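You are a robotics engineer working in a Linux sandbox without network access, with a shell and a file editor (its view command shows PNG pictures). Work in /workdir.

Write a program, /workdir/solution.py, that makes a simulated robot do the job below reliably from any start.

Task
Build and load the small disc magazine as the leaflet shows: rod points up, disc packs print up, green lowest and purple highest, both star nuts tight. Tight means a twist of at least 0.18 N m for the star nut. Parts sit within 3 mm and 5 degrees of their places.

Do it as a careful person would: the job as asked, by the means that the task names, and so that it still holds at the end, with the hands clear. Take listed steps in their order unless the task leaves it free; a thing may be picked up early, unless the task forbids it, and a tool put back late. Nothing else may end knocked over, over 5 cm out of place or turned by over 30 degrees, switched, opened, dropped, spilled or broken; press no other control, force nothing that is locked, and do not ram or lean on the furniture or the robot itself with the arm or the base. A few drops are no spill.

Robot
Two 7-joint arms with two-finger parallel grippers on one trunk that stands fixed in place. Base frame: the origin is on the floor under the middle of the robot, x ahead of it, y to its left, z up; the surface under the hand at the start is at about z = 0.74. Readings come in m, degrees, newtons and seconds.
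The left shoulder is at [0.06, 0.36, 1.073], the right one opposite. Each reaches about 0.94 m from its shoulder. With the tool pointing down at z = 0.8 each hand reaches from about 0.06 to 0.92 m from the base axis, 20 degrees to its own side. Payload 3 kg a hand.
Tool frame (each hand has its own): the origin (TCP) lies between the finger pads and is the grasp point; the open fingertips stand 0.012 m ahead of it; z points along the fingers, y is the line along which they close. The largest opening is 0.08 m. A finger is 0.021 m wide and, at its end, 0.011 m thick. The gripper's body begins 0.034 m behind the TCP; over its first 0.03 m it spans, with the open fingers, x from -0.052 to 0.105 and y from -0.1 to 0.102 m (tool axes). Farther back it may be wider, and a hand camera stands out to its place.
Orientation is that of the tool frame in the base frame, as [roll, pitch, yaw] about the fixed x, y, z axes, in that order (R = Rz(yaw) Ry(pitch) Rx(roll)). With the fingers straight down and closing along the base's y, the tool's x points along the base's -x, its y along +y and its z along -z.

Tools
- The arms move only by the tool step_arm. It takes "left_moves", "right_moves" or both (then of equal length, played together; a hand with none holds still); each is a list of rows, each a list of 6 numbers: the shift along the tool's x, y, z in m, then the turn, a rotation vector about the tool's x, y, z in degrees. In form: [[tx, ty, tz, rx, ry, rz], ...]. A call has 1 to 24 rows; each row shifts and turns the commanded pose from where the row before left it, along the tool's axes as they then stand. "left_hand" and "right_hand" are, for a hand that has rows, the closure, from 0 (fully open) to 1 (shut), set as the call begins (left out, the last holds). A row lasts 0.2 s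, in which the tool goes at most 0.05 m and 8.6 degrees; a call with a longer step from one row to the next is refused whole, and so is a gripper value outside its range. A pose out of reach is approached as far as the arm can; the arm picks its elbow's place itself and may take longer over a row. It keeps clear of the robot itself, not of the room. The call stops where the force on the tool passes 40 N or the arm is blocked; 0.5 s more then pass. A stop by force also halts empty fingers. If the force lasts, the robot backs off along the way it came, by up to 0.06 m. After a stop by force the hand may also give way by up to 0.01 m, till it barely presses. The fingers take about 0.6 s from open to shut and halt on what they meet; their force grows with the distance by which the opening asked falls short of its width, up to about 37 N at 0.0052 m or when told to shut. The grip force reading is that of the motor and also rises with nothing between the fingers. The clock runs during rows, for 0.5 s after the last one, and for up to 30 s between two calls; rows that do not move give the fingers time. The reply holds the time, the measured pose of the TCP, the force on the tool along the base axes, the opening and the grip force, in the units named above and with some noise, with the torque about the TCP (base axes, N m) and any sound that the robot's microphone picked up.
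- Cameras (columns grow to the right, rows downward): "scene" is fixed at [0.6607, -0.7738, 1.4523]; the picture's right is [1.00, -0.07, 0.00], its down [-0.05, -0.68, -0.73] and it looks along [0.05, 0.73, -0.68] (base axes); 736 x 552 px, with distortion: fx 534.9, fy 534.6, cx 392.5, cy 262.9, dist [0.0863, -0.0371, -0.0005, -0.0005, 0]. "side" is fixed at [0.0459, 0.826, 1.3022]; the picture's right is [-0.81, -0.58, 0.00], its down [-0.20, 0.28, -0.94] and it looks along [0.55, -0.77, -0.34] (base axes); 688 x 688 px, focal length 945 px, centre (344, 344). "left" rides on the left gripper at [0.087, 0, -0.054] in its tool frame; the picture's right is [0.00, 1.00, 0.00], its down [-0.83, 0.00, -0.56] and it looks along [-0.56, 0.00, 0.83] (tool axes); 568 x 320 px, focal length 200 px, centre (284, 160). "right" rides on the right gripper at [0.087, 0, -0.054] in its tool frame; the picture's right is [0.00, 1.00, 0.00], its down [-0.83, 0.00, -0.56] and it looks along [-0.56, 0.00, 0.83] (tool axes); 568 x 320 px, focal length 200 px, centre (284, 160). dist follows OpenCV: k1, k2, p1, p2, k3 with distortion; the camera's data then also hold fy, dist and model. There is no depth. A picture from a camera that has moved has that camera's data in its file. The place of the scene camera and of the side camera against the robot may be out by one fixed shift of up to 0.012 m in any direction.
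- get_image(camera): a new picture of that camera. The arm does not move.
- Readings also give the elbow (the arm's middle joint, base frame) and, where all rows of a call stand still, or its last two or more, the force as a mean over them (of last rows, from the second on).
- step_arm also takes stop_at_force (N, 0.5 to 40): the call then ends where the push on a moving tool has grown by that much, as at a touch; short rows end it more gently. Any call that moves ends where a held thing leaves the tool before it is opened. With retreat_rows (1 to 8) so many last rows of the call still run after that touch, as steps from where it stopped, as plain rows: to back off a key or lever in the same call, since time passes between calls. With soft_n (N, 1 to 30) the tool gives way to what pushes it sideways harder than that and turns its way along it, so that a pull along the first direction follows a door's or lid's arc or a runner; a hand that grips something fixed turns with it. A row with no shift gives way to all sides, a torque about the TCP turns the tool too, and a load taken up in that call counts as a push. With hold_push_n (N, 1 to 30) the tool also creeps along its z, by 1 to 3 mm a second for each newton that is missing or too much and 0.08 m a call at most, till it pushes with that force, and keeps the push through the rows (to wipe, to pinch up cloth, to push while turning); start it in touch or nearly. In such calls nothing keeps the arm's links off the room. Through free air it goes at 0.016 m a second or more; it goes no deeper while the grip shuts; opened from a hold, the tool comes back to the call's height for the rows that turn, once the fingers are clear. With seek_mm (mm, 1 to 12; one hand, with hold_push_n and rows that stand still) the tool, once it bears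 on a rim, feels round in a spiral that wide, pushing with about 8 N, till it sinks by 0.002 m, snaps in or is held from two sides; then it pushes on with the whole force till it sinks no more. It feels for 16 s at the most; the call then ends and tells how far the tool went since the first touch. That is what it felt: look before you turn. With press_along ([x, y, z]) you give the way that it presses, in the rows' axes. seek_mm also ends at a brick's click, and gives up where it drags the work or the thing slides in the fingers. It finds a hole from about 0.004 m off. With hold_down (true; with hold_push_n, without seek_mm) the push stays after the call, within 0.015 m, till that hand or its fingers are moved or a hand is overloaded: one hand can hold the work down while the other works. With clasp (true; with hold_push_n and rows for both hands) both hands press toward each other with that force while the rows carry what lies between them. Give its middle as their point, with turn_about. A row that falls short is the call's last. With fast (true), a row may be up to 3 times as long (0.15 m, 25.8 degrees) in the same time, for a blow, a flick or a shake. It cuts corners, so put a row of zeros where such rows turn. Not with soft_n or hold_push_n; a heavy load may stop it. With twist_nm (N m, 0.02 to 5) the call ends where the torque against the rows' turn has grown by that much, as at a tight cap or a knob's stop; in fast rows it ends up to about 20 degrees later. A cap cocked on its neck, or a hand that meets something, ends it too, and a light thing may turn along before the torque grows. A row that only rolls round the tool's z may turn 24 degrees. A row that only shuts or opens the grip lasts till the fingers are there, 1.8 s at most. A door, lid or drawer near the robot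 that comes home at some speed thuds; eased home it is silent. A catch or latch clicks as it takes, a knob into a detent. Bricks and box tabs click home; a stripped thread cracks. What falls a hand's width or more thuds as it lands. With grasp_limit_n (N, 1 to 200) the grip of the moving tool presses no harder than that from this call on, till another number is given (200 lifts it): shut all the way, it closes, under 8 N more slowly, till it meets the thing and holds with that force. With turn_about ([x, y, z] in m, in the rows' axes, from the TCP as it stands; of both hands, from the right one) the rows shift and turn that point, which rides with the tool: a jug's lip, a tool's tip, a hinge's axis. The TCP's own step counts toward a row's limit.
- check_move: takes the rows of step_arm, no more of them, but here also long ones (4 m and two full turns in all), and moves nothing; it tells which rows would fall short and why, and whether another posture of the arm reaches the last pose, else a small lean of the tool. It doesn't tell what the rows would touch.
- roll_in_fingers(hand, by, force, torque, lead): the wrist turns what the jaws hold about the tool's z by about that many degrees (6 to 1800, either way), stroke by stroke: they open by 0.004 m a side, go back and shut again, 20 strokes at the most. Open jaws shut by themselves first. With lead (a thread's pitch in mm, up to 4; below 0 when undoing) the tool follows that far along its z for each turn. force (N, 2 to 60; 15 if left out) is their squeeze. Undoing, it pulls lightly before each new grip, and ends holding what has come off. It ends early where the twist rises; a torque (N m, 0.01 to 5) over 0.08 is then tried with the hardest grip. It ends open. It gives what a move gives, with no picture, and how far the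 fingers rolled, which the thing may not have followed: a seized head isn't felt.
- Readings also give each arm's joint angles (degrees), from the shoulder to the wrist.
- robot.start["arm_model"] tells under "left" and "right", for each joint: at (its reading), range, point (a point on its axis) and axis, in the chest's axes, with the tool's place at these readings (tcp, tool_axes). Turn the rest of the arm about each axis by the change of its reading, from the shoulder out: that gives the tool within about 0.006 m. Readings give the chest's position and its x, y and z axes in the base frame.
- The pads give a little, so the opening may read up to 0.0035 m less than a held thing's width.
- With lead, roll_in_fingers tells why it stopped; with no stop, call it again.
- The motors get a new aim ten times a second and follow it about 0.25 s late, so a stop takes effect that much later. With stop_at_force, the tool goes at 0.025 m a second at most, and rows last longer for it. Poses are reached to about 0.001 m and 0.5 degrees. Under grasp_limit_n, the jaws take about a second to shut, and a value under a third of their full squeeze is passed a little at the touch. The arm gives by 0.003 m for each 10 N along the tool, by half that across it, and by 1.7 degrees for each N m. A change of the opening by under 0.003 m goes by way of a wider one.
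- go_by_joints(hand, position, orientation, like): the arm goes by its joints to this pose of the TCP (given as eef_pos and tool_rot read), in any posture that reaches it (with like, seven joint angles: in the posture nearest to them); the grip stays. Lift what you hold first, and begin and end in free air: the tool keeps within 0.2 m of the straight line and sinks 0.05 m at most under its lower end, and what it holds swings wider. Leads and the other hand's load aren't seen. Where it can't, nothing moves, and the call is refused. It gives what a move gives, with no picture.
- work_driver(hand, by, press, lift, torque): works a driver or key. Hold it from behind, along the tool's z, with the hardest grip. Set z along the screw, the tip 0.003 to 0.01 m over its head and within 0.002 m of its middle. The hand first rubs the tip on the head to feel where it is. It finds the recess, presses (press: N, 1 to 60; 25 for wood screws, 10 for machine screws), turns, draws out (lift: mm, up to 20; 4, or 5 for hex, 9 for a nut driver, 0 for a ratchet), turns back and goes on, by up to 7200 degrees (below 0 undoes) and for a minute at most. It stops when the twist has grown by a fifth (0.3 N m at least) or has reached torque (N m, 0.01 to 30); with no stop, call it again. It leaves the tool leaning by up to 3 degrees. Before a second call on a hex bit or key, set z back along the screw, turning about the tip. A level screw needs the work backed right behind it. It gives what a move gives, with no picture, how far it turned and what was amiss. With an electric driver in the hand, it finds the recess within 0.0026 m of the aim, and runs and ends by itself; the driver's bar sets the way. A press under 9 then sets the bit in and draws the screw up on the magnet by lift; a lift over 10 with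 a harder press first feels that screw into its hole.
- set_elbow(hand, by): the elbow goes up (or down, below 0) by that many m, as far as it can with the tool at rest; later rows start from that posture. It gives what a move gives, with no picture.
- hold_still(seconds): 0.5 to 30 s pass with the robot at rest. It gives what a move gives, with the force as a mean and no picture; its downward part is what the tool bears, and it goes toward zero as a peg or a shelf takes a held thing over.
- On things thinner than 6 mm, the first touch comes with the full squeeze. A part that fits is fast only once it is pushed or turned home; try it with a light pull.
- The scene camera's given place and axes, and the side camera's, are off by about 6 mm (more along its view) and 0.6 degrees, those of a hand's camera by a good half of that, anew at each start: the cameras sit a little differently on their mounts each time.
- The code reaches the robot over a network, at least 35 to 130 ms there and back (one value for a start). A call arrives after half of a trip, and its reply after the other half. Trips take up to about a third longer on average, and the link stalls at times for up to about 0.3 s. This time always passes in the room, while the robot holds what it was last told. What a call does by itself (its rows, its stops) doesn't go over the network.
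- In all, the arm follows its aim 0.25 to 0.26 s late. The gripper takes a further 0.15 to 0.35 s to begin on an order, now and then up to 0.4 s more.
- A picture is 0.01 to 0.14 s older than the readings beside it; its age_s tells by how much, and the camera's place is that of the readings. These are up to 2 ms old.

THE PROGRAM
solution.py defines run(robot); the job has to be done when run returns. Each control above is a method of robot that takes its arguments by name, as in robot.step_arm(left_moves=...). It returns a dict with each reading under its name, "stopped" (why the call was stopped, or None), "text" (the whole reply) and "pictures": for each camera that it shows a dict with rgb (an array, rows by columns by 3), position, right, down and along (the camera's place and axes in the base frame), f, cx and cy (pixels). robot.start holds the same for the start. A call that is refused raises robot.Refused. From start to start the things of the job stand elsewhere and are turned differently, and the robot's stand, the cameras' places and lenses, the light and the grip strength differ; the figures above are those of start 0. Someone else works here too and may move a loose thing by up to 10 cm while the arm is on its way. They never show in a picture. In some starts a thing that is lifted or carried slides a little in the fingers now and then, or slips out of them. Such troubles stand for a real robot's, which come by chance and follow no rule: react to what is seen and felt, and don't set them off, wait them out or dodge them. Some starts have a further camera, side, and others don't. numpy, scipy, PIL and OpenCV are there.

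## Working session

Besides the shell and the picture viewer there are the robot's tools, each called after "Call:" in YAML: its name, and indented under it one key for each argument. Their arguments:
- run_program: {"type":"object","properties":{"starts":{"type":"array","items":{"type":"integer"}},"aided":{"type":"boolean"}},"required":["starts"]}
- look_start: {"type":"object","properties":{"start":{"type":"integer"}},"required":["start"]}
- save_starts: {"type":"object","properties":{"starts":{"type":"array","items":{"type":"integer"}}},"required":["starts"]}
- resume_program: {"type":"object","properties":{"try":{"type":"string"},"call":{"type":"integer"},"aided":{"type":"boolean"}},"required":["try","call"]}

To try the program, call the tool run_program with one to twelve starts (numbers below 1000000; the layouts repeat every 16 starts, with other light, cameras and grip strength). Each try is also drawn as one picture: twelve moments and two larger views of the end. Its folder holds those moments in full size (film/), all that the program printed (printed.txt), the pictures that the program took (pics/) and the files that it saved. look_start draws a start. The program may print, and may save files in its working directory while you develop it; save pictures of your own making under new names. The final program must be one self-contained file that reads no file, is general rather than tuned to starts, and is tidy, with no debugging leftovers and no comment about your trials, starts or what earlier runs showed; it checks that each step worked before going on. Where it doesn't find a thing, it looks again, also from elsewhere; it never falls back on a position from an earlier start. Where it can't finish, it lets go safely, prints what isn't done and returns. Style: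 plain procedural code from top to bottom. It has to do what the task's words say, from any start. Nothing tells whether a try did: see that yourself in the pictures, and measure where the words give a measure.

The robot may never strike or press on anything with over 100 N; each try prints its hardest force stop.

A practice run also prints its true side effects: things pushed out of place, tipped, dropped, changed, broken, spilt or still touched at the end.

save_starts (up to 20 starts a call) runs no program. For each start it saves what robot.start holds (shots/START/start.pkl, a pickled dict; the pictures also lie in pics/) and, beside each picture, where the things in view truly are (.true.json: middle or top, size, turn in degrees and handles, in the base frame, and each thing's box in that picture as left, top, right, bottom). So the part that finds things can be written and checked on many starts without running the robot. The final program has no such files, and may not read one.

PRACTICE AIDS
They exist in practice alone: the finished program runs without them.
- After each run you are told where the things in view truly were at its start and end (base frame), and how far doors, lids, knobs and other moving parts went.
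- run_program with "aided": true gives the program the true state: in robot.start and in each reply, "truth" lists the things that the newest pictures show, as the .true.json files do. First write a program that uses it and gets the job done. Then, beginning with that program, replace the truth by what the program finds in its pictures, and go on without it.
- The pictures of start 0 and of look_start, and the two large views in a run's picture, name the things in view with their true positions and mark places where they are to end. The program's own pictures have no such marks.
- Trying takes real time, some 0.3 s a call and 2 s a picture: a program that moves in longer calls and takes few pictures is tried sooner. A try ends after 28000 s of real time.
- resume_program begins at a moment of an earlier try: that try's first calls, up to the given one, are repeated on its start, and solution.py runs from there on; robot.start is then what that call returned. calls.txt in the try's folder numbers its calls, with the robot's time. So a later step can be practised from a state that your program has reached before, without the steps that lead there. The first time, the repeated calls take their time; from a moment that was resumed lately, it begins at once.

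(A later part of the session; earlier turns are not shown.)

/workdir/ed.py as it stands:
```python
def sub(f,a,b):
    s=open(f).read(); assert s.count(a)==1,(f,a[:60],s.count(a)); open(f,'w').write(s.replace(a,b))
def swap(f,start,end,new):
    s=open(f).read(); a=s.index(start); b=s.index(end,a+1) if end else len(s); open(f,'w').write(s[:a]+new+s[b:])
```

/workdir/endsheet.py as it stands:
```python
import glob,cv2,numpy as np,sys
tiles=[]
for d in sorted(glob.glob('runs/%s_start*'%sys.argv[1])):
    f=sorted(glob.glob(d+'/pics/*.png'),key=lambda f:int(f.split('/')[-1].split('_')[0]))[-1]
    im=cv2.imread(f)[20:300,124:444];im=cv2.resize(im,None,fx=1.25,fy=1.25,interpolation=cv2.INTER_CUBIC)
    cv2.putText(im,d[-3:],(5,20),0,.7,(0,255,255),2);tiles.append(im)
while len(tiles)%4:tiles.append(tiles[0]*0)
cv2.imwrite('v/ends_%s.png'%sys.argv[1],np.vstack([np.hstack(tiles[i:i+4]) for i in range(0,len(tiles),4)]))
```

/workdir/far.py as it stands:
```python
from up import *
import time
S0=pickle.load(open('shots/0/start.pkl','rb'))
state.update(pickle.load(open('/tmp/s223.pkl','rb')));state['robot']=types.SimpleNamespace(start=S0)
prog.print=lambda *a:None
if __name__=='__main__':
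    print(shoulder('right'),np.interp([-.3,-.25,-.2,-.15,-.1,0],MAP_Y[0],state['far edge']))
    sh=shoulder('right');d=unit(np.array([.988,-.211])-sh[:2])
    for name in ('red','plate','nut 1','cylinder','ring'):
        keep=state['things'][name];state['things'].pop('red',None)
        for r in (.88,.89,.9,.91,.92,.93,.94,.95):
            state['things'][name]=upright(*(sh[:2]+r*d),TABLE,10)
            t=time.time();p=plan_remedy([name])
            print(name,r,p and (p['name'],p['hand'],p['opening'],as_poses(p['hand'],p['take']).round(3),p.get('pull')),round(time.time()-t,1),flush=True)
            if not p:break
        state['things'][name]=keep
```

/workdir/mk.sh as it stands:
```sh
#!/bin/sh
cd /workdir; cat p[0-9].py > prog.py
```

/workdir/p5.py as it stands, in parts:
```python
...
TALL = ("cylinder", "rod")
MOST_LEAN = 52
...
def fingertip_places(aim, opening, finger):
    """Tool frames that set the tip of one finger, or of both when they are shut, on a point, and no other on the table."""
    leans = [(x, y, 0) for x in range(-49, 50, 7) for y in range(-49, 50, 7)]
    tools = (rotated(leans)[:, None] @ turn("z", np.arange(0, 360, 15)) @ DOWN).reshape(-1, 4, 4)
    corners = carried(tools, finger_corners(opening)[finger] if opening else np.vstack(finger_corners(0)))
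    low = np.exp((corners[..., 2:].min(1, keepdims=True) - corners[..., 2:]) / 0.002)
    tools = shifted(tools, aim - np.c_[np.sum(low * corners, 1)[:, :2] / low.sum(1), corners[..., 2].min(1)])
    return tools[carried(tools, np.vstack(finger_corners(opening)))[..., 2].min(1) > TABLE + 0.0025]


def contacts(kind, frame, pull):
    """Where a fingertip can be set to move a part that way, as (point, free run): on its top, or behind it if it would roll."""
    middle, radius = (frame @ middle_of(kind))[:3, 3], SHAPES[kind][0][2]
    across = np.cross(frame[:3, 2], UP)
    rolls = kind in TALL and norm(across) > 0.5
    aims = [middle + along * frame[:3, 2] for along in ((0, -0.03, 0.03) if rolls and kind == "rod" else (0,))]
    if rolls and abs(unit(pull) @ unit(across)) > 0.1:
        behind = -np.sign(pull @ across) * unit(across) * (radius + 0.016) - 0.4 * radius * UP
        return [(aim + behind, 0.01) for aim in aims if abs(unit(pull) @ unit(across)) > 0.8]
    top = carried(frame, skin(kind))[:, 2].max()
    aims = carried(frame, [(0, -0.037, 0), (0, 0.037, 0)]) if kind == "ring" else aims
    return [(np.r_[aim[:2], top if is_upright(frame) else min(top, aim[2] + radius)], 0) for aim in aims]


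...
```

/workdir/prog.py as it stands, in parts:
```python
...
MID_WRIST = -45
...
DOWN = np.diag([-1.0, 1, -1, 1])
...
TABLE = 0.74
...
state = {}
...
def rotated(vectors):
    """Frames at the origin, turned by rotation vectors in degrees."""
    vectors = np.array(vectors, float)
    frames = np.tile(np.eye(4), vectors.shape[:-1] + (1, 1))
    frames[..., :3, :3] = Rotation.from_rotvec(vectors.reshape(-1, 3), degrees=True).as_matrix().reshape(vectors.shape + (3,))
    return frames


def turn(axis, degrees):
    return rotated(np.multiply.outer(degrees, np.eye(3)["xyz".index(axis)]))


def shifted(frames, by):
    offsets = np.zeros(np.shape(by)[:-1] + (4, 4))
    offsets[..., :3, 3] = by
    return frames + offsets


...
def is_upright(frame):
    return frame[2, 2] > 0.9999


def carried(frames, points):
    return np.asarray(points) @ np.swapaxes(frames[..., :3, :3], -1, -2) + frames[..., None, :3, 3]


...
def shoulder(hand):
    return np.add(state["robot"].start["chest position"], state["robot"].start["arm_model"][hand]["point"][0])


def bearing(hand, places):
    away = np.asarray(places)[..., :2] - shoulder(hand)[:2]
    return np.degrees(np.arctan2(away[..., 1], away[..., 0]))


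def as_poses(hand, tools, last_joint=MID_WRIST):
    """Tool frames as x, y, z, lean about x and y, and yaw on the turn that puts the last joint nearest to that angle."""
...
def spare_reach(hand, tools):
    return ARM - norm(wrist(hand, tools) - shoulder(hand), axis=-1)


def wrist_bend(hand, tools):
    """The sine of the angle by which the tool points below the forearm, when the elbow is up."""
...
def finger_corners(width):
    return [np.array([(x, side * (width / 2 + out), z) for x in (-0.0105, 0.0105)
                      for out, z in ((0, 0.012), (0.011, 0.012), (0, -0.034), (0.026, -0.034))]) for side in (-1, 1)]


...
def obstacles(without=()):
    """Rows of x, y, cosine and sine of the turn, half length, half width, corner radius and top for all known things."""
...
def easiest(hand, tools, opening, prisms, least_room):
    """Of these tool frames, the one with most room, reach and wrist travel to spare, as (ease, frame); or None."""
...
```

```bash
cd /workdir; cat > far3.py <<'E'
from far import *
sh=shoulder('right');del state['things']['red'];P=obstacles()
def places(aim,opening,finger,L,st,ys):
    leans=[(x,y,0) for x in range(-L,L+1,st) for y in range(-L,L+1,st)]
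    tools=(rotated(leans)[:,None]@turn("z",np.arange(0,360,ys))@DOWN).reshape(-1,4,4)
    corners=carried(tools,finger_corners(opening)[finger] if opening else np.vstack(finger_corners(0)))
    low=np.exp((corners[...,2:].min(1,keepdims=True)-corners[...,2:])/0.002)
    tools=shifted(tools,aim-np.c_[np.sum(low*corners,1)[:,:2]/low.sum(1),corners[...,2].min(1)])
    return tools[carried(tools,np.vstack(finger_corners(opening)))[...,2].min(1)>TABLE+0.0025]
for L,st,ys in ((49,7,15),(48,6,10),(50,5,15),(50,5,10),(48,4,15)):
    out=[];t=time.time()
    for b in (-5,0,4,9,14,18):
        aim=np.r_[sh[:2]+.91*np.array([np.cos(np.radians(b)),np.sin(np.radians(b))]),TABLE+.015]
        T=np.concatenate([places(aim,.08,f,L,st,ys) for f in (0,1)]);po=as_poses('right',T)
        ok=(norm(po[:,3:5],axis=1)<52)&(wrist_bend('right',T)>.05)&(np.abs(-(po[:,5]-bearing('right',po))-MID_WRIST)<145)
        out.append(round(.91+spare_reach('right',T)[ok].max()/.94,3))
    t=time.time();easiest('right',places(np.array([.7,-.25,.755]),.08,0,L,st,ys),.08,P,.002)
    print(L,st,ys,np.array(out),round(time.time()-t,2))
E
python far3.py
```

```text
49 7 15 [0.911 0.911 0.911 0.911 0.912 0.912] 0.6
48 6 10 [0.914 0.914 0.914 0.914 0.914 0.914] 0.87
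50 5 15 [0.914 0.913 0.914 0.913 0.912 0.913] 0.87
50 5 10 [0.913 0.913 0.913 0.913 0.913 0.914] 1.29
48 4 15 [0.914 0.913 0.914 0.915 0.914 0.914] 1.13
```

```bash
cd /workdir; cat > /tmp/e.py <<'E'
from ed import *
sub('p5.py','''    leans = [(x, y, 0) for x in range(-49, 50, 7) for y in range(-49, 50, 7)]
    tools = (rotated(leans)[:, None] @ turn("z", np.arange(0, 360, 15)) @ DOWN).reshape(-1, 4, 4)
''','''    leans = [(x, y, 0) for x in range(-48, 49, 6) for y in range(-48, 49, 6) if np.hypot(x, y) < MOST_LEAN]
    tools = (rotated(leans)[:, None] @ turn("z", np.arange(0, 360, 10)) @ DOWN).reshape(-1, 4, 4)
''')
sub('p5.py','''    """Where a fingertip can be set to move a part that way, as (point, free run): on its top, or behind it if it would roll."""
''','''    """Where a fingertip can be set to move a part that way, as (point, free run): on its top, or behind it if it would roll.
    The last choice, for a flat part that is hardly within reach, is near the rim that faces the robot."""
''')
sub('p5.py','''    aims = carried(frame, [(0, -0.037, 0), (0, 0.037, 0)]) if kind == "ring" else aims
''','''    aims = list(carried(frame, [(0, -0.037, 0), (0, 0.037, 0)])) if kind == "ring" else aims
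    if is_upright(frame) and kind not in TALL:
        aims.append(min(aims, key=lambda aim: aim[0]) - (0.75 * radius, 0, 0))
''')
E
PYTHONPATH=. python /tmp/e.py && ./mk.sh; sed -i "s/for name in ('red','plate','nut 1','cylinder','ring')/for name in ('red','nut 1','ring')/; s/(.88,.89,.9,.91,.92,.93,.94,.95)/(.9,.91,.92,.93,.94,.95)/" far.py; python far.py; cat exp8.py; cat dev_solution.py
```

```text
[ 0.0599 -0.36    1.073 ] [1.119 1.119 1.119 1.119 1.119 1.02 ]
red 0.9 ('red', 'right', 0.08, array([  0.924,  -0.256,   0.77 , -24.   , -42.   , 150.   ]), array([-0.0996, -0.0836,  0.    ])) 2.0
red 0.91 ('red', 'right', 0.08, array([  0.936,  -0.255,   0.767, -18.   , -42.   , 150.   ]), array([-0.1178, -0.0549,  0.    ])) 1.9
red 0.92 ('red', 'right', 0.08, array([  0.925,  -0.253,   0.77 , -24.   , -42.   , 150.   ]), array([-0.1178, -0.0549,  0.    ])) 2.5
red 0.93 None 5.6
nut 1 0.9 ('nut 1', 'right', 0.08, array([  0.924,  -0.256,   0.773, -24.   , -42.   , 150.   ]), array([-0.0996, -0.0836,  0.    ])) 2.7
nut 1 0.91 ('nut 1', 'right', 0.08, array([  0.936,  -0.255,   0.77 , -18.   , -42.   , 150.   ]), array([-0.1178, -0.0549,  0.    ])) 2.7
nut 1 0.92 ('nut 1', 'right', 0.08, array([  0.936,  -0.254,   0.77 , -18.   , -42.   , 150.   ]), array([-0.1178, -0.0549,  0.    ])) 3.6
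nut 1 0.93 None 7.7
ring 0.9 ('ring', 'right', 0.08, array([  0.94 ,  -0.215,   0.781,  30.   , -42.   , 190.   ]), array([-0.128 , -0.0226,  0.    ])) 4.7
ring 0.91 ('ring', 'right', 0.08, array([  0.906,  -0.218,   0.765, -24.   , -42.   , 150.   ]), array([-0.128 , -0.0226,  0.    ])) 5.7
ring 0.92 ('ring', 'right', 0.08, array([  0.916,  -0.216,   0.765, -24.   , -42.   , 150.   ]), array([-0.128 , -0.0226,  0.    ])) 5.3
ring 0.93 None 11.3
"""parts of one kind are dropped tilted, again and again, and set upright each time"""
import numpy as np,dev
def go(P,robot,mode,p):
    S=P.state;S.clear();S.update({"robot": robot, "reading": robot.start, "bases": {}, "fitted": {}, "missing": {}, "held": None,"in block": set(P.BLOCK_HOLES), "shifted": set(), "failed": [],"dragged":[]})
    P.persist(P.find_everything);rng=np.random.default_rng(mode['seed']);s0=P.search
    def search(name):
        k=P.kind_of(name);F=s0(name);m=(F@P.middle_of(k))[:3,3];T=dev.truth_of(robot,name,m);tilt=np.degrees(np.arccos(np.clip(F[2,2],-1,1)))
        if T and abs(T[0]['tilt']-tilt)>15:
            p('WRONG',name,round(tilt),T)
            if T[0]['tilt'] in(0,180) and mode.get('fix'):F=P.at_rest(k,P.upright(*T[0]['centre'])@P.turn('y',T[0]['tilt']))
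        else:p('found',name,round(tilt),T and T[0]['tilt'])
        return F
    P.search=search
    def drop(name):
        P.recover();k=P.kind_of(name);F=S['things'][name]
        if not P.is_upright(F):
            plan=P.plan_remedy([name])
            if plan is None:raise P.Stuck('no remedy')
            p('remedy',[x for x in('pull','handover') if x in plan]);P.shift(plan);return False
        if name not in todo:return True
        spot=P.staging_spots(name)[0];plan=None
        for angle in (todo[name],90,80,70):
            goals=np.array([P.shifted(P.upright(*spot[:2],0,yaw)@P.turn('x',angle),(0,0,.74+rng.uniform(.05,.08))) for yaw in range(0,360,20)])
            plan=P.plan_move(name,goals,P.any_grips(k,F))
            if plan:break
        if not plan:raise P.Stuck('no drop plan')
        P.fetch(plan);h=plan['hand'];P.move(h,plan['put'],.02);held=S['held'];S['held']=None;del todo[name]
        S['missing'][name]=P.tool_of(h)@held['frame'];p('DBG drop angle',angle);P.set_jaws(h,held['opening']);return False
    for name in mode['names']:
        todo={name:float(rng.choice([100,95,90]))}
        try:P.persist(drop,name)
        except P.Stuck as e:
            p('LOST',name,e)
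            if S['held'] or S['missing']:return
import sys; sys.path.insert(0,'/workdir')
def run(robot):
    import dev
    dev.main(robot)
```

```bash
cd /workdir && ls && cmp solution.py safe_v5.py && wc -l solution.py prog.py && cat final.sh mk.sh && ls runs | tail -5
```

```text
__pycache__
ba0.py
bg
bg1
bgrun.sh
blk.py
blk2.py
blk3.py
blk4.py
c1.py
c2.py
c3.py
c4.py
c5.py
c6.py
c7.py
cache.py
cases
cases.py
data.py
dev.py
dev_solution.py
devlib.py
ed.py
endsheet.py
exp1.py
exp2.py
exp3.py
exp4.py
exp5.py
exp6.py
exp7.py
exp8.py
far.py
far2.py
far3.py
final.py
final.sh
geo.py
h1.py
h2.py
h3.py
handviz.py
harness.py
lost.py
midsheet.py
mk.sh
mkheld.py
mkrods.py
modes.json
motion.py
moved.py
nutc.py
old
ortho.py
p1.py
p2.py
p3.py
p4.py
p5.py
p6.py
pics
pp.py
prog.py
prog_v1.py
rods
rp.py
runs
safe_v1.py
safe_v2.py
safe_v3.py
safe_v4.py
safe_v5.py
sheet.py
shots
showlog.py
shw.py
sl.py
slides.py
slides2.py
solution.py
start0
stops.py
t.py
t1.py
t10.py
t11.py
t12.py
t13.py
t14.py
t15.py
t16.py
t17.py
t18.py
t19.py
t2.py
t20.py
t3.py
t4.py
t5.py
t6.py
t7.py
t8.py
t9.py
tab.py
touches.py
up.py
v
viz.py
x.py
y.py
  1798 solution.py
  1821 prog.py
  3619 total
#!/bin/sh
cd /workdir; ./mk.sh; grep -v 'print("DBG' prog.py > final.py; python -m py_compile final.py && cp final.py solution.py; wc -l solution.py; grep -c DBG solution.py
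#!/bin/sh
cd /workdir; cat p[0-9].py > prog.py
037_start220
037_start221
037_start222
037_start223
038_start220
```

```bash
cd /workdir && python endsheet.py 037 && ls -la v/ends_037.png
```

```text
-rw-r--r-- 1 agent agent 2525000 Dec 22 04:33 v/ends_037.png
```

View /workdir/v/ends_037.png

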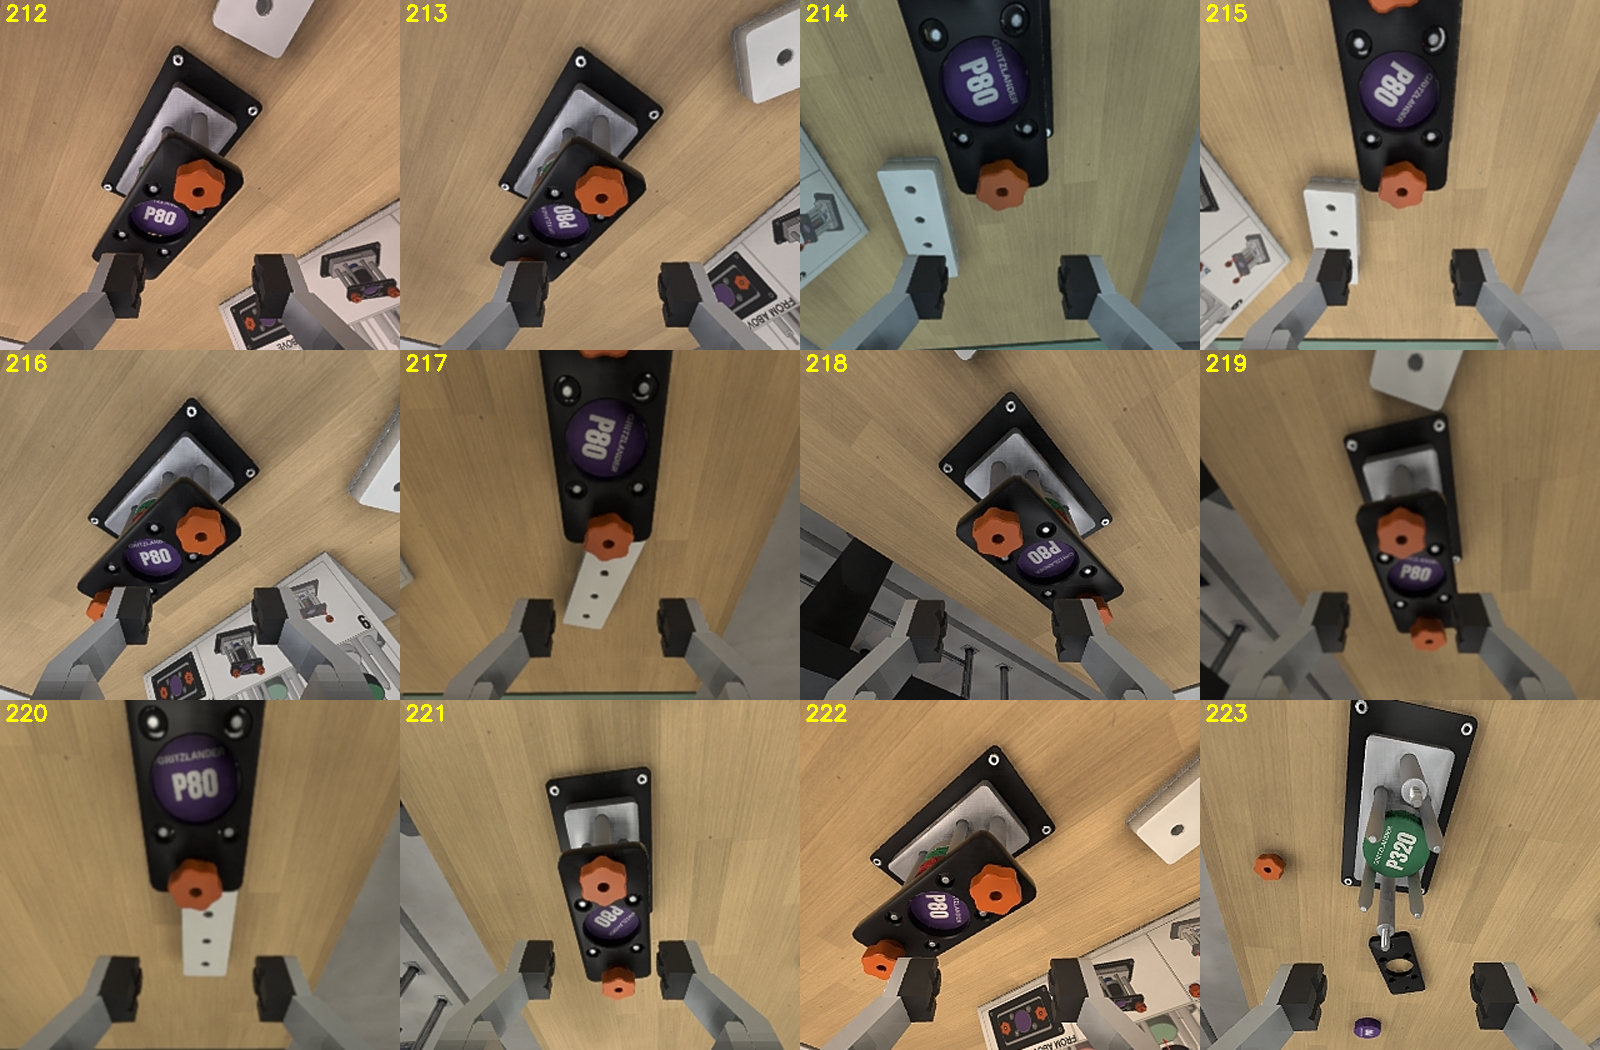

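```bash
cd /workdir && diff <(grep -v 'print("DBG' prog.py) safe_v5.py; cat exp8.py; cat modes.json; cat dev_solution.py
```

```text
1446,1447c1446,1447
<     leans = [(x, y, 0) for x in range(-48, 49, 6) for y in range(-48, 49, 6) if np.hypot(x, y) < MOST_LEAN]
<     tools = (rotated(leans)[:, None] @ turn("z", np.arange(0, 360, 10)) @ DOWN).reshape(-1, 4, 4)
---
>     leans = [(x, y, 0) for x in range(-49, 50, 7) for y in range(-49, 50, 7)]
>     tools = (rotated(leans)[:, None] @ turn("z", np.arange(0, 360, 15)) @ DOWN).reshape(-1, 4, 4)
1455,1456c1455
<     """Where a fingertip can be set to move a part that way, as (point, free run): on its top, or behind it if it would roll.
<     The last choice, for a flat part that is hardly within reach, is near the rim that faces the robot."""
---
>     """Where a fingertip can be set to move a part that way, as (point, free run): on its top, or behind it if it would roll."""
1465,1467c1464
<     aims = list(carried(frame, [(0, -0.037, 0), (0, 0.037, 0)])) if kind == "ring" else aims
<     if is_upright(frame) and kind not in TALL:
<         aims.append(min(aims, key=lambda aim: aim[0]) - (0.75 * radius, 0, 0))
---
>     aims = carried(frame, [(0, -0.037, 0), (0, 0.037, 0)]) if kind == "ring" else aims
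"""parts of one kind are dropped tilted, again and again, and set upright each time"""
import numpy as np,dev
def go(P,robot,mode,p):
    S=P.state;S.clear();S.update({"robot": robot, "reading": robot.start, "bases": {}, "fitted": {}, "missing": {}, "held": None,"in block": set(P.BLOCK_HOLES), "shifted": set(), "failed": [],"dragged":[]})
    P.persist(P.find_everything);rng=np.random.default_rng(mode['seed']);s0=P.search
    def search(name):
        k=P.kind_of(name);F=s0(name);m=(F@P.middle_of(k))[:3,3];T=dev.truth_of(robot,name,m);tilt=np.degrees(np.arccos(np.clip(F[2,2],-1,1)))
        if T and abs(T[0]['tilt']-tilt)>15:
            p('WRONG',name,round(tilt),T)
            if T[0]['tilt'] in(0,180) and mode.get('fix'):F=P.at_rest(k,P.upright(*T[0]['centre'])@P.turn('y',T[0]['tilt']))
        else:p('found',name,round(tilt),T and T[0]['tilt'])
        return F
    P.search=search
    def drop(name):
        P.recover();k=P.kind_of(name);F=S['things'][name]
        if not P.is_upright(F):
            plan=P.plan_remedy([name])
            if plan is None:raise P.Stuck('no remedy')
            p('remedy',[x for x in('pull','handover') if x in plan]);P.shift(plan);return False
        if name not in todo:return True
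        spot=P.staging_spots(name)[0];plan=None
        for angle in (todo[name],90,80,70):
            goals=np.array([P.shifted(P.upright(*spot[:2],0,yaw)@P.turn('x',angle),(0,0,.74+rng.uniform(.05,.08))) for yaw in range(0,360,20)])
            plan=P.plan_move(name,goals,P.any_grips(k,F))
            if plan:break
        if not plan:raise P.Stuck('no drop plan')
        P.fetch(plan);h=plan['hand'];P.move(h,plan['put'],.02);held=S['held'];S['held']=None;del todo[name]
        S['missing'][name]=P.tool_of(h)@held['frame'];p('DBG drop angle',angle);P.set_jaws(h,held['opening']);return False
    for name in mode['names']:
        todo={name:float(rng.choice([100,95,90]))}
        try:P.persist(drop,name)
        except P.Stuck as e:
            p('LOST',name,e)
            if S['held'] or S['missing']:return
{"default": {}, "140": {"exp": "exp5", "chance": 1, "kinds": ["rod"], "tilt": 0}, "141": {"exp": "exp5", "chance": 1, "kinds": ["rod"], "tilt": 0}, "142": {"exp": "exp5", "chance": 1, "kinds": ["rod"], "tilt": 0}, "143": {"exp": "exp5", "chance": 1, "kinds": ["rod"], "tilt": 0}, "144": {"exp": "exp5", "chance": 1, "kinds": ["rod"], "tilt": 0}, "145": {"exp": "exp5", "chance": 1, "kinds": ["rod"], "tilt": 0}, "146": {"chance": 0.35, "kinds": ["cylinder", "plate", "green", "red", "purple", "ring", "nut"]}, "147": {"chance": 0.35, "kinds": ["cylinder", "plate", "green", "red", "purple", "ring", "nut"]}, "148": {"chance": 0.35, "kinds": ["cylinder", "plate", "green", "red", "purple", "ring", "nut"]}, "149": {"chance": 0.35, "kinds": ["cylinder", "plate", "green", "red", "purple", "ring", "nut"]}, "150": {"chance": 0.35, "kinds": ["cylinder", "plate", "green", "red", "purple", "ring", "nut"]}, "151": {"chance": 0.35, "kinds": ["cylinder", "plate", "green", "red", "purple",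 "ring", "nut"]}, "152": {"exp": "exp5", "chance": 1, "kinds": ["rod"], "tilt": 0}, "153": {"exp": "exp5", "chance": 1, "kinds": ["rod"], "tilt": 0}, "154": {"exp": "exp5", "chance": 1, "kinds": ["rod"], "tilt": 0}, "155": {"exp": "exp6"}, "156": {"chance": 1, "wild": 0.7, "kinds": ["cylinder"]}, "157": {"exp": "exp6"}, "160": {"exp": "exp6"}, "161": {"exp": "exp6"}, "162": {"exp": "exp6"}, "163": {"exp": "exp8", "seed": 163, "fix": 1, "names": ["nut 1", "nut 2", "nut 1", "nut 2"]}, "164": {"exp": "exp8", "seed": 164, "fix": 1, "names": ["nut 1", "nut 2", "nut 1", "nut 2"]}, "165": {"exp": "exp8", "seed": 165, "fix": 1, "names": ["nut 1", "nut 2", "nut 1", "nut 2"]}, "166": {"exp": "exp8", "seed": 166, "fix": 1, "names": ["nut 1", "nut 2", "nut 1", "nut 2"]}, "167": {"exp": "exp8", "seed": 167, "names": ["plate", "ring", "plate", "ring"]}, "168": {"exp": "exp8", "seed": 168, "names": ["plate", "ring", "plate", "ring"]}}import sys; sys.path.insert(0,'/workdir')
def run(robot):
    import dev
    dev.main(robot)
```

```bash
cd /workdir && wc -l p[1-6].py && cat p5.py
```

```text
  340 p1.py
  194 p2.py
  285 p3.py
  368 p4.py
  327 p5.py
  307 p6.py
 1821 total


# ---------------------------------------------------------------- choosing how to hold and place a part

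# Width across the fingers and height of the fingertips over the foot of an upright part that is to be fitted.
FITTING_GRIP = {"cylinder": (0.008, 0.0385), "plate": (0.05, 0.005), "rod": (0.01, 0.078), "ring": (0.058, 0.0025),
                "nut": (0.03, 0.0075), **{colour: (0.05, 0.006) for colour in PACKS}}

# For any other grip: the width, and the points along and up the part that the pads may be aimed at.
HOLDS = {"cylinder": (0.026, [(0, 0.018), (0, 0.027), (0, 0.009)]), "plate": (0.05, [(0, 0.0067)]), "nut": (0.03, [(0, 0.012)]),
         "rod": (0.01, [(0, up) for up in (0.05, 0.035, 0.07, 0.089, 0.018)]),
         "ring": (0.058, [(along, 0.0045) for along in (0, 0.02, -0.02, 0.04, -0.04)]),
         **{colour: (0.05, [(0, 0.0075)]) for colour in PACKS}}

# Heights of a part's foot over the table: when it is seated, the most from which it may be left to sink into its seat,
# the most at which it has passed every rim, and the height at which it first meets one.
SEATING = {"cylinder": (0.008, 0.012, 0.022, 0.0275), "plate": (0.045, 0.048, 0.054, 0.057), "rod": (0.008, 0.011, 0.02, 0.0275),
           "green": (0.059, 0.064, 0.069, 0.114), "red": (0.074, 0.076, 0.084, 0.114), "purple": (0.089, 0.09, 0.099, 0.114),
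           "ring": (0.105, 0.105, 0.111, 0.122), "nut": (0.115, 0.121, 0.132, 0.122)}
TALL = ("cylinder", "rod")
MOST_LEAN = 52
BACKS = np.arange(0, 0.0151, 0.001)
HANDOVER = (0.64, 0, 1.0)


def seats(kind, hand="left"):
    """The frames, as that arm sees them, of the seats on the base at which a part of that kind is still missing."""
    places = {"rod": ROD_HOLES, "nut": POSTS}.get(kind, [(0, 0)])
    return {place: state["bases"][hand] @ upright(*place, SEATING[kind][0])
            for place in places if (kind, place) not in state["fitted"].values()}


def turns_of(kind, frame, step=5):
    """All the frames in which a part lies the same way."""
    return frame @ turn("z", np.arange(0, 360, step if is_round(kind) else 180))


def seat_goals(kind):
    return turns_of(kind, at_height(next(iter(seats(kind).values())), TABLE + SEATING[kind][1]))


def grip_frame(along, up, pitch):
    """A tool frame in a part's frame; the fingers close along the part's x."""
    return upright(0, along, up, 90) @ turn("y", pitch) @ DOWN


def fitting_grips(kind, rolls=(0,)):
    """Ways to hold an upright part from above, plainest first, as (awkwardness, lean, tool frame in the part's, width)."""
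    width, tips = FITTING_GRIP[kind]
    ways = []
    for pitch, roll in itertools.product([0] if kind == "nut" else range(-45, 46, 5), rolls):
        height = tips + 0.012 * np.cos(np.radians(pitch)) + 0.0105 * np.sin(np.radians(abs(pitch))) + 0.0002 * abs(roll)
        ways.append((abs(roll) / 20, abs(pitch), grip_frame(0, height, pitch) @ turn("x", roll), width))
    return sorted(ways, key=lambda way: way[0] + way[1] / 40)


def any_grips(kind, frame):
    """Ways to hold a part as it lies, plainest first, in the same form. The pads must reach well onto its sides."""
    width, aims = HOLDS[kind]
    tilt = np.degrees(np.arccos(np.clip(frame[2, 2], -1, 1)))
    points, ways = skin(kind), []
    pitches = [pitch for pitch in range(-175, 181, 5) if abs(abs(pitch) - tilt) < MOST_LEAN and (pitch % 10 == 0 or pitch % 45 == 0)]
    for pitch, (along, up), shift, roll in itertools.product(pitches, aims, (0, -0.006, 0.006), (0, -4, 4, -8, 8) if tilt < 1 else (0,)):
        sides = [(side * width / 2, along, z) for side in (-1, 1) for z in np.linspace(*SHAPES[kind][0][5:7], 40)]
        grips = grip_frame(along, up, pitch) @ turn("x", roll) @ shifted(np.eye(4), [(shift, 0, -0.001 - back) for back in BACKS])
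        x, _, z = np.moveaxis(carried(inv(grips), sides), -1, 0)
        bites = -outside(x, z, 0.0105, 0.012, 0).reshape(-1, 2, 40).min(2).max(1)
        tips = carried(turns_of(kind, frame, 180)[:, None] @ grips, np.vstack(finger_corners(width + 2 * GAP)))[..., 2].min(2).max(0)
        usable = np.flatnonzero((bites > 0.0025) & (carried(inv(grips), points)[..., 2].min(1) > -0.03) & (tips > TABLE + 0.0007))
        for index in usable[::2]:
            awkward = 200 * max(0.008 - bites[index], 0) + 30 * abs(shift) + 12 * norm(np.subtract((along, up), aims[0])) + abs(roll) / 10
            ways.append((awkward, abs(abs(pitch) - tilt), grips[index], width))
    return sorted(ways, key=lambda way: way[0] + way[1] / 40)


def easiest(hand, tools, opening, prisms, least_room):
    """Of these tool frames, the one with most room, reach and wrist travel to spare, as (ease, frame); or None."""
    poses, spare = as_poses(hand, tools), spare_reach(hand, tools)
    wound = np.abs(HANDS[hand] * (poses[:, 5] - bearing(hand, poses)) - MID_WRIST)
    lean = norm(poses[:, 3:5], axis=1)
    tips = carried(tools, np.vstack(finger_corners(opening)))[..., 2].min(1)
    failures = sum(norm(tools[:, :3, :3] - failed[:3, :3], axis=(1, 2)) + 20 * norm((tools - failed)[:, :3, 3], axis=1) < 0.7
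                   for failed in state["failed"])
    usable = np.flatnonzero((spare > 0) & (wound < 145) & (lean < MOST_LEAN) & (wrist_bend(hand, tools) > 0.05)
                            & (tips > TABLE + 0.0007) & (failures < 3))
    if not len(usable):
        return None
    few = arm_balls(hand, tools[usable], opening, np.r_[0:2 * len(FINGER):9, -len(BODY):0:23, -9:0])
    most_room = np.zeros(len(tools))
    most_room[usable] = gaps_of(few.reshape(-1, 4), prisms).reshape(len(few), -1).min(1)
    comfort = np.minimum(spare, 0.025) / 0.04 - 0.4 * (wound / 145) ** 3 - lean / 80 - np.abs(tools[:, 2, 1]) - failures
    most_ease, best = comfort + np.minimum(most_room / 0.008, 1), None
    for index in sorted(np.flatnonzero(most_room > least_room), key=lambda index: -most_ease[index]):
        if best and best[0] >= most_ease[index]:
            break
        free = room(hand, tools[index], opening, prisms)
        ease = comfort[index] + min(free / 0.008, 1)
        if free > least_room and (best is None or ease > best[0]):
            best = ease, tools[index]
    return best


def easiest_take(name, hand, grip, width, prisms):
    tools = turns_of(kind_of(name), state["things"][name]) @ grip
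    tools = tools[np.abs(tools[:, 2, 1]) < 0.42]
    return len(tools) and easiest(hand, tools, width + 2 * GAP, prisms, 0.002)


def squared(frame):
    """A part's frame in the tool's once the pads have centred it and turned it square."""
    axis = unit(frame[:3, 2] * (1, 0, 1))
    across = np.array([0, np.copysign(1, frame[1, 0]), 0])
    return np.vstack([np.c_[across, np.cross(axis, across), axis, frame[:3, 3] * (1, 0, 1)], (0, 0, 0, 1)])


def plan_move(name, goals, grips):
    """The easiest way for one hand to take a part from where it is to one of the goal frames, or None."""
    prisms, best = obstacles([name]), None
    for awkward, lean, grip, width in grips:
        if best and best["ease"] > 3.25 - awkward - lean / 40:
            break
        puts = goals @ inv(squared(inv(grip)))
        for hand in HANDS if puts[:, 2, 2].min() < -np.cos(np.radians(MOST_LEAN)) else ():
            take = easiest_take(name, hand, grip, width, prisms)
            put = take and easiest(hand, puts, width + 2 * GAP, prisms, 0.001)
            if put and (best is None or take[0] + put[0] - awkward > best["ease"]):
                best = {"ease": take[0] + put[0] - awkward, "name": name, "hand": hand, "opening": width + 2 * GAP,
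                        "take": take[1], "put": put[1]}
    return best


def meeting(hand, grip, width, next_grip, next_width):
    """Tool frames at which a hand can pass a part to the other one, their fingers closing crosswise; or None."""
    side, lean = HANDS[hand], np.degrees(np.arccos(np.clip(-grip[2, 2], -1, 1))) / 2
    for twist in (-90 * side, 90 * side):
        giver = upright(*HANDOVER) @ turn("x", -side * lean) @ turn("z", twist) @ DOWN
        for taker in giver @ inv(grip) @ turn("z", np.array([-90, 90])) @ next_grip:
            if side * taker[1, 2] > 0.3 and taker[2, 2] < 0.3 and taker[0, 0] < -0.7:
                ours, theirs = arm_balls(hand, giver, width), arm_balls(OTHER[hand], taker, next_width)
                if np.min(norm(ours[:, None, :3] - theirs[:, :3], axis=-1) - ours[:, 3:] - theirs[:, 3]) > 0.004:
                    return giver, taker
    return None


def meeting_place(giver, tools, openings):
    """The two hands' tool frames, shifted together to the lowest place where they can meet and part."""
    prisms, spots = obstacles(), np.array([(x, y, 0) for x in (0.7, 0.66, 0.62) for y in np.linspace(-0.18, 0.18, 7)])
    scores = handiness(spots, prisms) + 0.3 * spots[:, 0] - 0.1 * np.abs(spots[:, 1])
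    for height, spot in itertools.product((0.83, 0.86, 0.9, 0.95), spots[np.argsort(-scores)]):
        there = {hand: shifted(tool, spot + height * UP - HANDOVER) for hand, tool in tools.items()}
        legs = [(hand, there[hand] @ upright(0, 0, -back)) for hand, back in ((giver, 0), (OTHER[giver], 0.12), (OTHER[giver], 0), (giver, 0.12))]
        if all(spare_reach(hand, tool) > 0.02 and room(hand, tool @ upright(0, 0, -back), openings[hand], prisms) > 0.018
               for hand, tool in there.items() for back in (0, 0.06, 0.12)) and reachable(legs):
            return there
    return tools


def plan_handover(name, goals):
    """A way for one hand to take a part that has toppled, and for the other to take it over and set it upright; or None."""
    kind, prisms, frame = kind_of(name), obstacles([name]), state["things"][name]
    ends = {hand: [(grip, width, put[1]) for _, _, grip, width in fitting_grips(kind)[:9]
                   for put in [easiest(hand, goals @ grip, width + 2 * GAP, prisms, 0.001)] if put][:3] for hand in HANDS}
    for _, _, grip, width in any_grips(kind, frame) if is_round(kind) else ():
        for hand in HANDS:
            take = ends[OTHER[hand]] and easiest_take(name, hand, grip, width, prisms)
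            for next_grip, next_width, put in ends[OTHER[hand]] if take else ():
                tools = meeting(hand, grip, width, next_grip, next_width)
                if tools:
                    return {"ease": take[0], "name": name, "hand": hand, "opening": width + 2 * GAP, "take": take[1], "put": put,
                            "handover": (*tools, next_grip, next_width)}
    return None


def plan_fit(name):
    """A plan that brings a part to its seat, or None. Of parts that have toppled, only a rod is fitted as it is taken."""
    kind, frame = kind_of(name), state["things"][name]
    if is_upright(frame):
        return plan_move(name, seat_goals(kind), fitting_grips(kind))
    if kind != "rod":
        return None
    if frame[2, 2] > 0.8:
        return plan_move(name, seat_goals(kind), any_grips(kind, frame))
    return plan_handover(name, seat_goals(kind)) or plan_move(name, seat_goals(kind), any_grips(kind, frame))


def plan_with(changes, planner, name):
    """The plan that there would be with some things in other places, or gone."""
    things = state["things"]
    state["things"] = {key: frame for key, frame in {**things, **changes}.items() if frame is not None}
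    plan = planner(name)
    state["things"] = things
    return plan


def staging_spots(name, keep_free=()):
    """Free places on the table, handiest first, where the part would be clear of the given balls."""
    top = TABLE + skin(kind_of(name))[:, 2].max() + 0.01
    prisms = np.array([*obstacles([name])] + [(x, y, 1, 0, *[radius] * 3, TABLE) for x, y, z, radius in keep_free if z - radius < top])
    size = norm(skin(kind_of(name)) - middle_of(kind_of(name))[:3, 3], axis=1).max()
    x, y, bare = np.stack([MAP_X, MAP_Y, state["bare"]])[:, ::5, ::5].reshape(3, -1)
    spots = np.c_[x, y, np.full_like(x, TABLE)][bare > min(size, 0.04) + 0.02]
    spots = spots[distances(spots, prisms).min(0) > size + 0.02]
    spots, chosen = spots[np.argsort(-handiness(spots, prisms))], []
    while len(spots) and len(chosen) < 8:
        chosen.append(spots[0])
        spots = spots[norm(spots - spots[0], axis=1) > 0.07]
    return chosen


def lying_goals(name, frame):
    """Frames in which a part rests on the free places of the table with the same side up as in that frame."""
    kind = kind_of(name)
    level = at_rest(kind, frame)
    level = shifted(level, -(level @ middle_of(kind))[:3, 3] * (1, 1, 0))
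    return np.array([upright(*spot[:2], 0, yaw) @ level for spot in staging_spots(name) for yaw in range(0, 360, 20)]).reshape(-1, 4, 4)


def plan_shift(name, keep_free=()):
    """A plan that sets a part upright on a place of the table from which it can be fitted, or None."""
    kind, frame, goals = kind_of(name), state["things"][name], []
    for spot in staging_spots(name, keep_free) if kind != "rod" or is_upright(frame) else ():
        for yaw in [0] if is_round(kind) else range(0, 180, 30):
            plan = plan_with({name: upright(*spot, yaw)}, plan_fit, name)
            if plan and plan["ease"] > 1.2:
                goals += list(turns_of(kind, upright(*spot, yaw), 20))
    if not goals:
        return None
    goals = np.array(goals)
    if frame[2, 2] < 0.9:
        return plan_move(name, goals, any_grips(kind, frame)) or plan_handover(name, goals)
    from_above = fitting_grips(kind, range(-18, 19, 6) if kind in TALL else (0,))
    return plan_move(name, goals, sorted(from_above + any_grips(kind, frame), key=lambda way: way[0] + way[1] / 40))


def plan_lift_out(name):
    """A plan that lays a toppled part down again where it can be taken to be set upright, or None."""
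    kind, frame = kind_of(name), state["things"][name]
    goals = [] if is_upright(frame) else lying_goals(name, frame)
    while len(goals):
        plan = plan_move(name, np.concatenate([turns_of(kind, goal, 180) for goal in goals]), any_grips(kind, frame))
        laid = plan and at_rest(kind, plan["put"] @ squared(inv(plan["take"]) @ frame))
        if plan is None or plan_with({name: laid}, plan_fit, name) or plan_with({name: laid}, plan_shift, name):
            return plan
        apart = norm(((goals - laid) @ middle_of(kind))[:, :3, 3], axis=1)
        goals = goals[(apart > apart.min() + 0.01) | (goals[:, :3, 2] @ laid[:3, 2] < 0.5)]
    return None


def plan_clearing(name):
    """A plan that shifts a loose part that is in the way of taking, moving or placing this one, or None."""
    loose = [other for other in state["things"] if other not in (name, "base", "block", *state["fitted"])]
    plans = (plan_with(dict.fromkeys(loose), planner, name) for planner in (plan_fit, plan_shift, plan_lift_out, plan_drag))
    plan = next(filter(None, plans), None)
    if plan is None:
        return None
    stroke = np.linspace(0, plan.get("pull", 0 * UP), 8)
    balls = np.vstack(arm_balls(plan["hand"], shifted(plan["take"], stroke), plan["opening"]))
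    if "pull" in plan:
        balls = np.vstack([balls, as_balls(np.vstack(carried(shifted(state["things"][name], stroke), skin(kind_of(name)))), 0.03)])
    else:
        balls = np.vstack([balls, arm_balls(OTHER[plan["hand"]] if "handover" in plan else plan["hand"], plan["put"], plan["opening"])])
    rooms = {other: gaps_of(balls, obstacles(set(state["things"]) - {other})).min() for other in loose}
    plans = (plan_shift(other, balls[::3]) for other in sorted(rooms, key=rooms.get) if rooms[other] < 0.004)
    return next(filter(None, plans), None)


def fingertip_places(aim, opening, finger):
    """Tool frames that set the tip of one finger, or of both when they are shut, on a point, and no other on the table."""
    leans = [(x, y, 0) for x in range(-48, 49, 6) for y in range(-48, 49, 6) if np.hypot(x, y) < MOST_LEAN]
    tools = (rotated(leans)[:, None] @ turn("z", np.arange(0, 360, 10)) @ DOWN).reshape(-1, 4, 4)
    corners = carried(tools, finger_corners(opening)[finger] if opening else np.vstack(finger_corners(0)))
    low = np.exp((corners[..., 2:].min(1, keepdims=True) - corners[..., 2:]) / 0.002)
    tools = shifted(tools, aim - np.c_[np.sum(low * corners, 1)[:, :2] / low.sum(1), corners[..., 2].min(1)])
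    return tools[carried(tools, np.vstack(finger_corners(opening)))[..., 2].min(1) > TABLE + 0.0025]


def contacts(kind, frame, pull):
    """Where a fingertip can be set to move a part that way, as (point, free run): on its top, or behind it if it would roll.
    The last choice, for a flat part that is hardly within reach, is near the rim that faces the robot."""
    middle, radius = (frame @ middle_of(kind))[:3, 3], SHAPES[kind][0][2]
    across = np.cross(frame[:3, 2], UP)
    rolls = kind in TALL and norm(across) > 0.5
    aims = [middle + along * frame[:3, 2] for along in ((0, -0.03, 0.03) if rolls and kind == "rod" else (0,))]
    if rolls and abs(unit(pull) @ unit(across)) > 0.1:
        behind = -np.sign(pull @ across) * unit(across) * (radius + 0.016) - 0.4 * radius * UP
        return [(aim + behind, 0.01) for aim in aims if abs(unit(pull) @ unit(across)) > 0.8]
    top = carried(frame, skin(kind))[:, 2].max()
    aims = list(carried(frame, [(0, -0.037, 0), (0, 0.037, 0)])) if kind == "ring" else aims
    if is_upright(frame) and kind not in TALL:
        aims.append(min(aims, key=lambda aim: aim[0]) - (0.75 * radius, 0, 0))
    return [(np.r_[aim[:2], top if is_upright(frame) else min(top, aim[2] + radius)], 0) for aim in aims]


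def plan_drag(name, anyhow=False):
    """A plan that moves a part over the table with a fingertip, to a handier place; or None. An open hand reaches farther.
    Anyhow: a short way only, but also to a worse place, or against something that may turn it."""
    kind, frame, prisms = kind_of(name), state["things"][name], obstacles([name])
    points, middle = carried(frame, skin(kind)), (frame @ middle_of(kind))[:3, 3]

    @functools.cache
    def starts(aim, run):
        found = [(start[0] - 3 * opening, start[1], hand, opening)
                 for hand, (opening, finger) in itertools.product(HANDS, ((0, 0), (OPEN, 0), (OPEN, 1)))
                 for start in [easiest(hand, fingertip_places(aim, opening, finger), opening, obstacles() if run else prisms, 0.002)] if start]
        return sorted(found, key=lambda start: -start[0])

    lengths = (0.035,) if anyhow else (0.03, 0.06, 0.09, 0.13)
    pulls = carried(turn("z", heading(frame) + np.arange(0, 360, 15)), [(length, 0, 0) for length in lengths]).reshape(-1, 3)
    gains = handiness(middle + pulls, prisms) - handiness(middle[None], prisms) - norm(pulls, axis=1) / 10
    gains -= sum(norm(middle + pulls - place, axis=1) < 0.02 for dragged, place in state["dragged"] if dragged == name)
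    least = min(distances(points, prisms).min() - 0.0005, 0.003)
    for pull in pulls[np.argsort(-gains)[:np.sum(gains > (-0.05 if anyhow else 0.005))]]:
        clear = anyhow or distances(np.vstack(points + np.linspace(0, pull, 10)[:, None]), prisms).min() > least
        for aim, run in contacts(kind, frame, pull) if clear else ():
            stroke = pull + run * unit(pull)
            for _, start, hand, opening in starts(tuple(aim), run):
                if all(room(hand, tool, opening, prisms) > 0.002 and spare_reach(hand, tool) > 0 for tool in shifted(start, np.linspace(0, stroke, 10))):
                    return {"name": name, "hand": hand, "opening": opening, "take": start, "pull": stroke, "on top": not run}
    return None


def plan_remedy(names):
    """A plan that brings one of these parts nearer to being fitted, or None. Dragging would topple a tall part."""
    tall = any(kind_of(name) in TALL and is_upright(state["things"][name]) for name in names)
    planners = (plan_shift, plan_clearing, plan_drag) if tall else (plan_shift, plan_lift_out, plan_drag, plan_clearing)
    planners += (functools.partial(plan_drag, anyhow=True),)
    return next(filter(None, (planner(name) for planner in planners for name in names)), None)
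```

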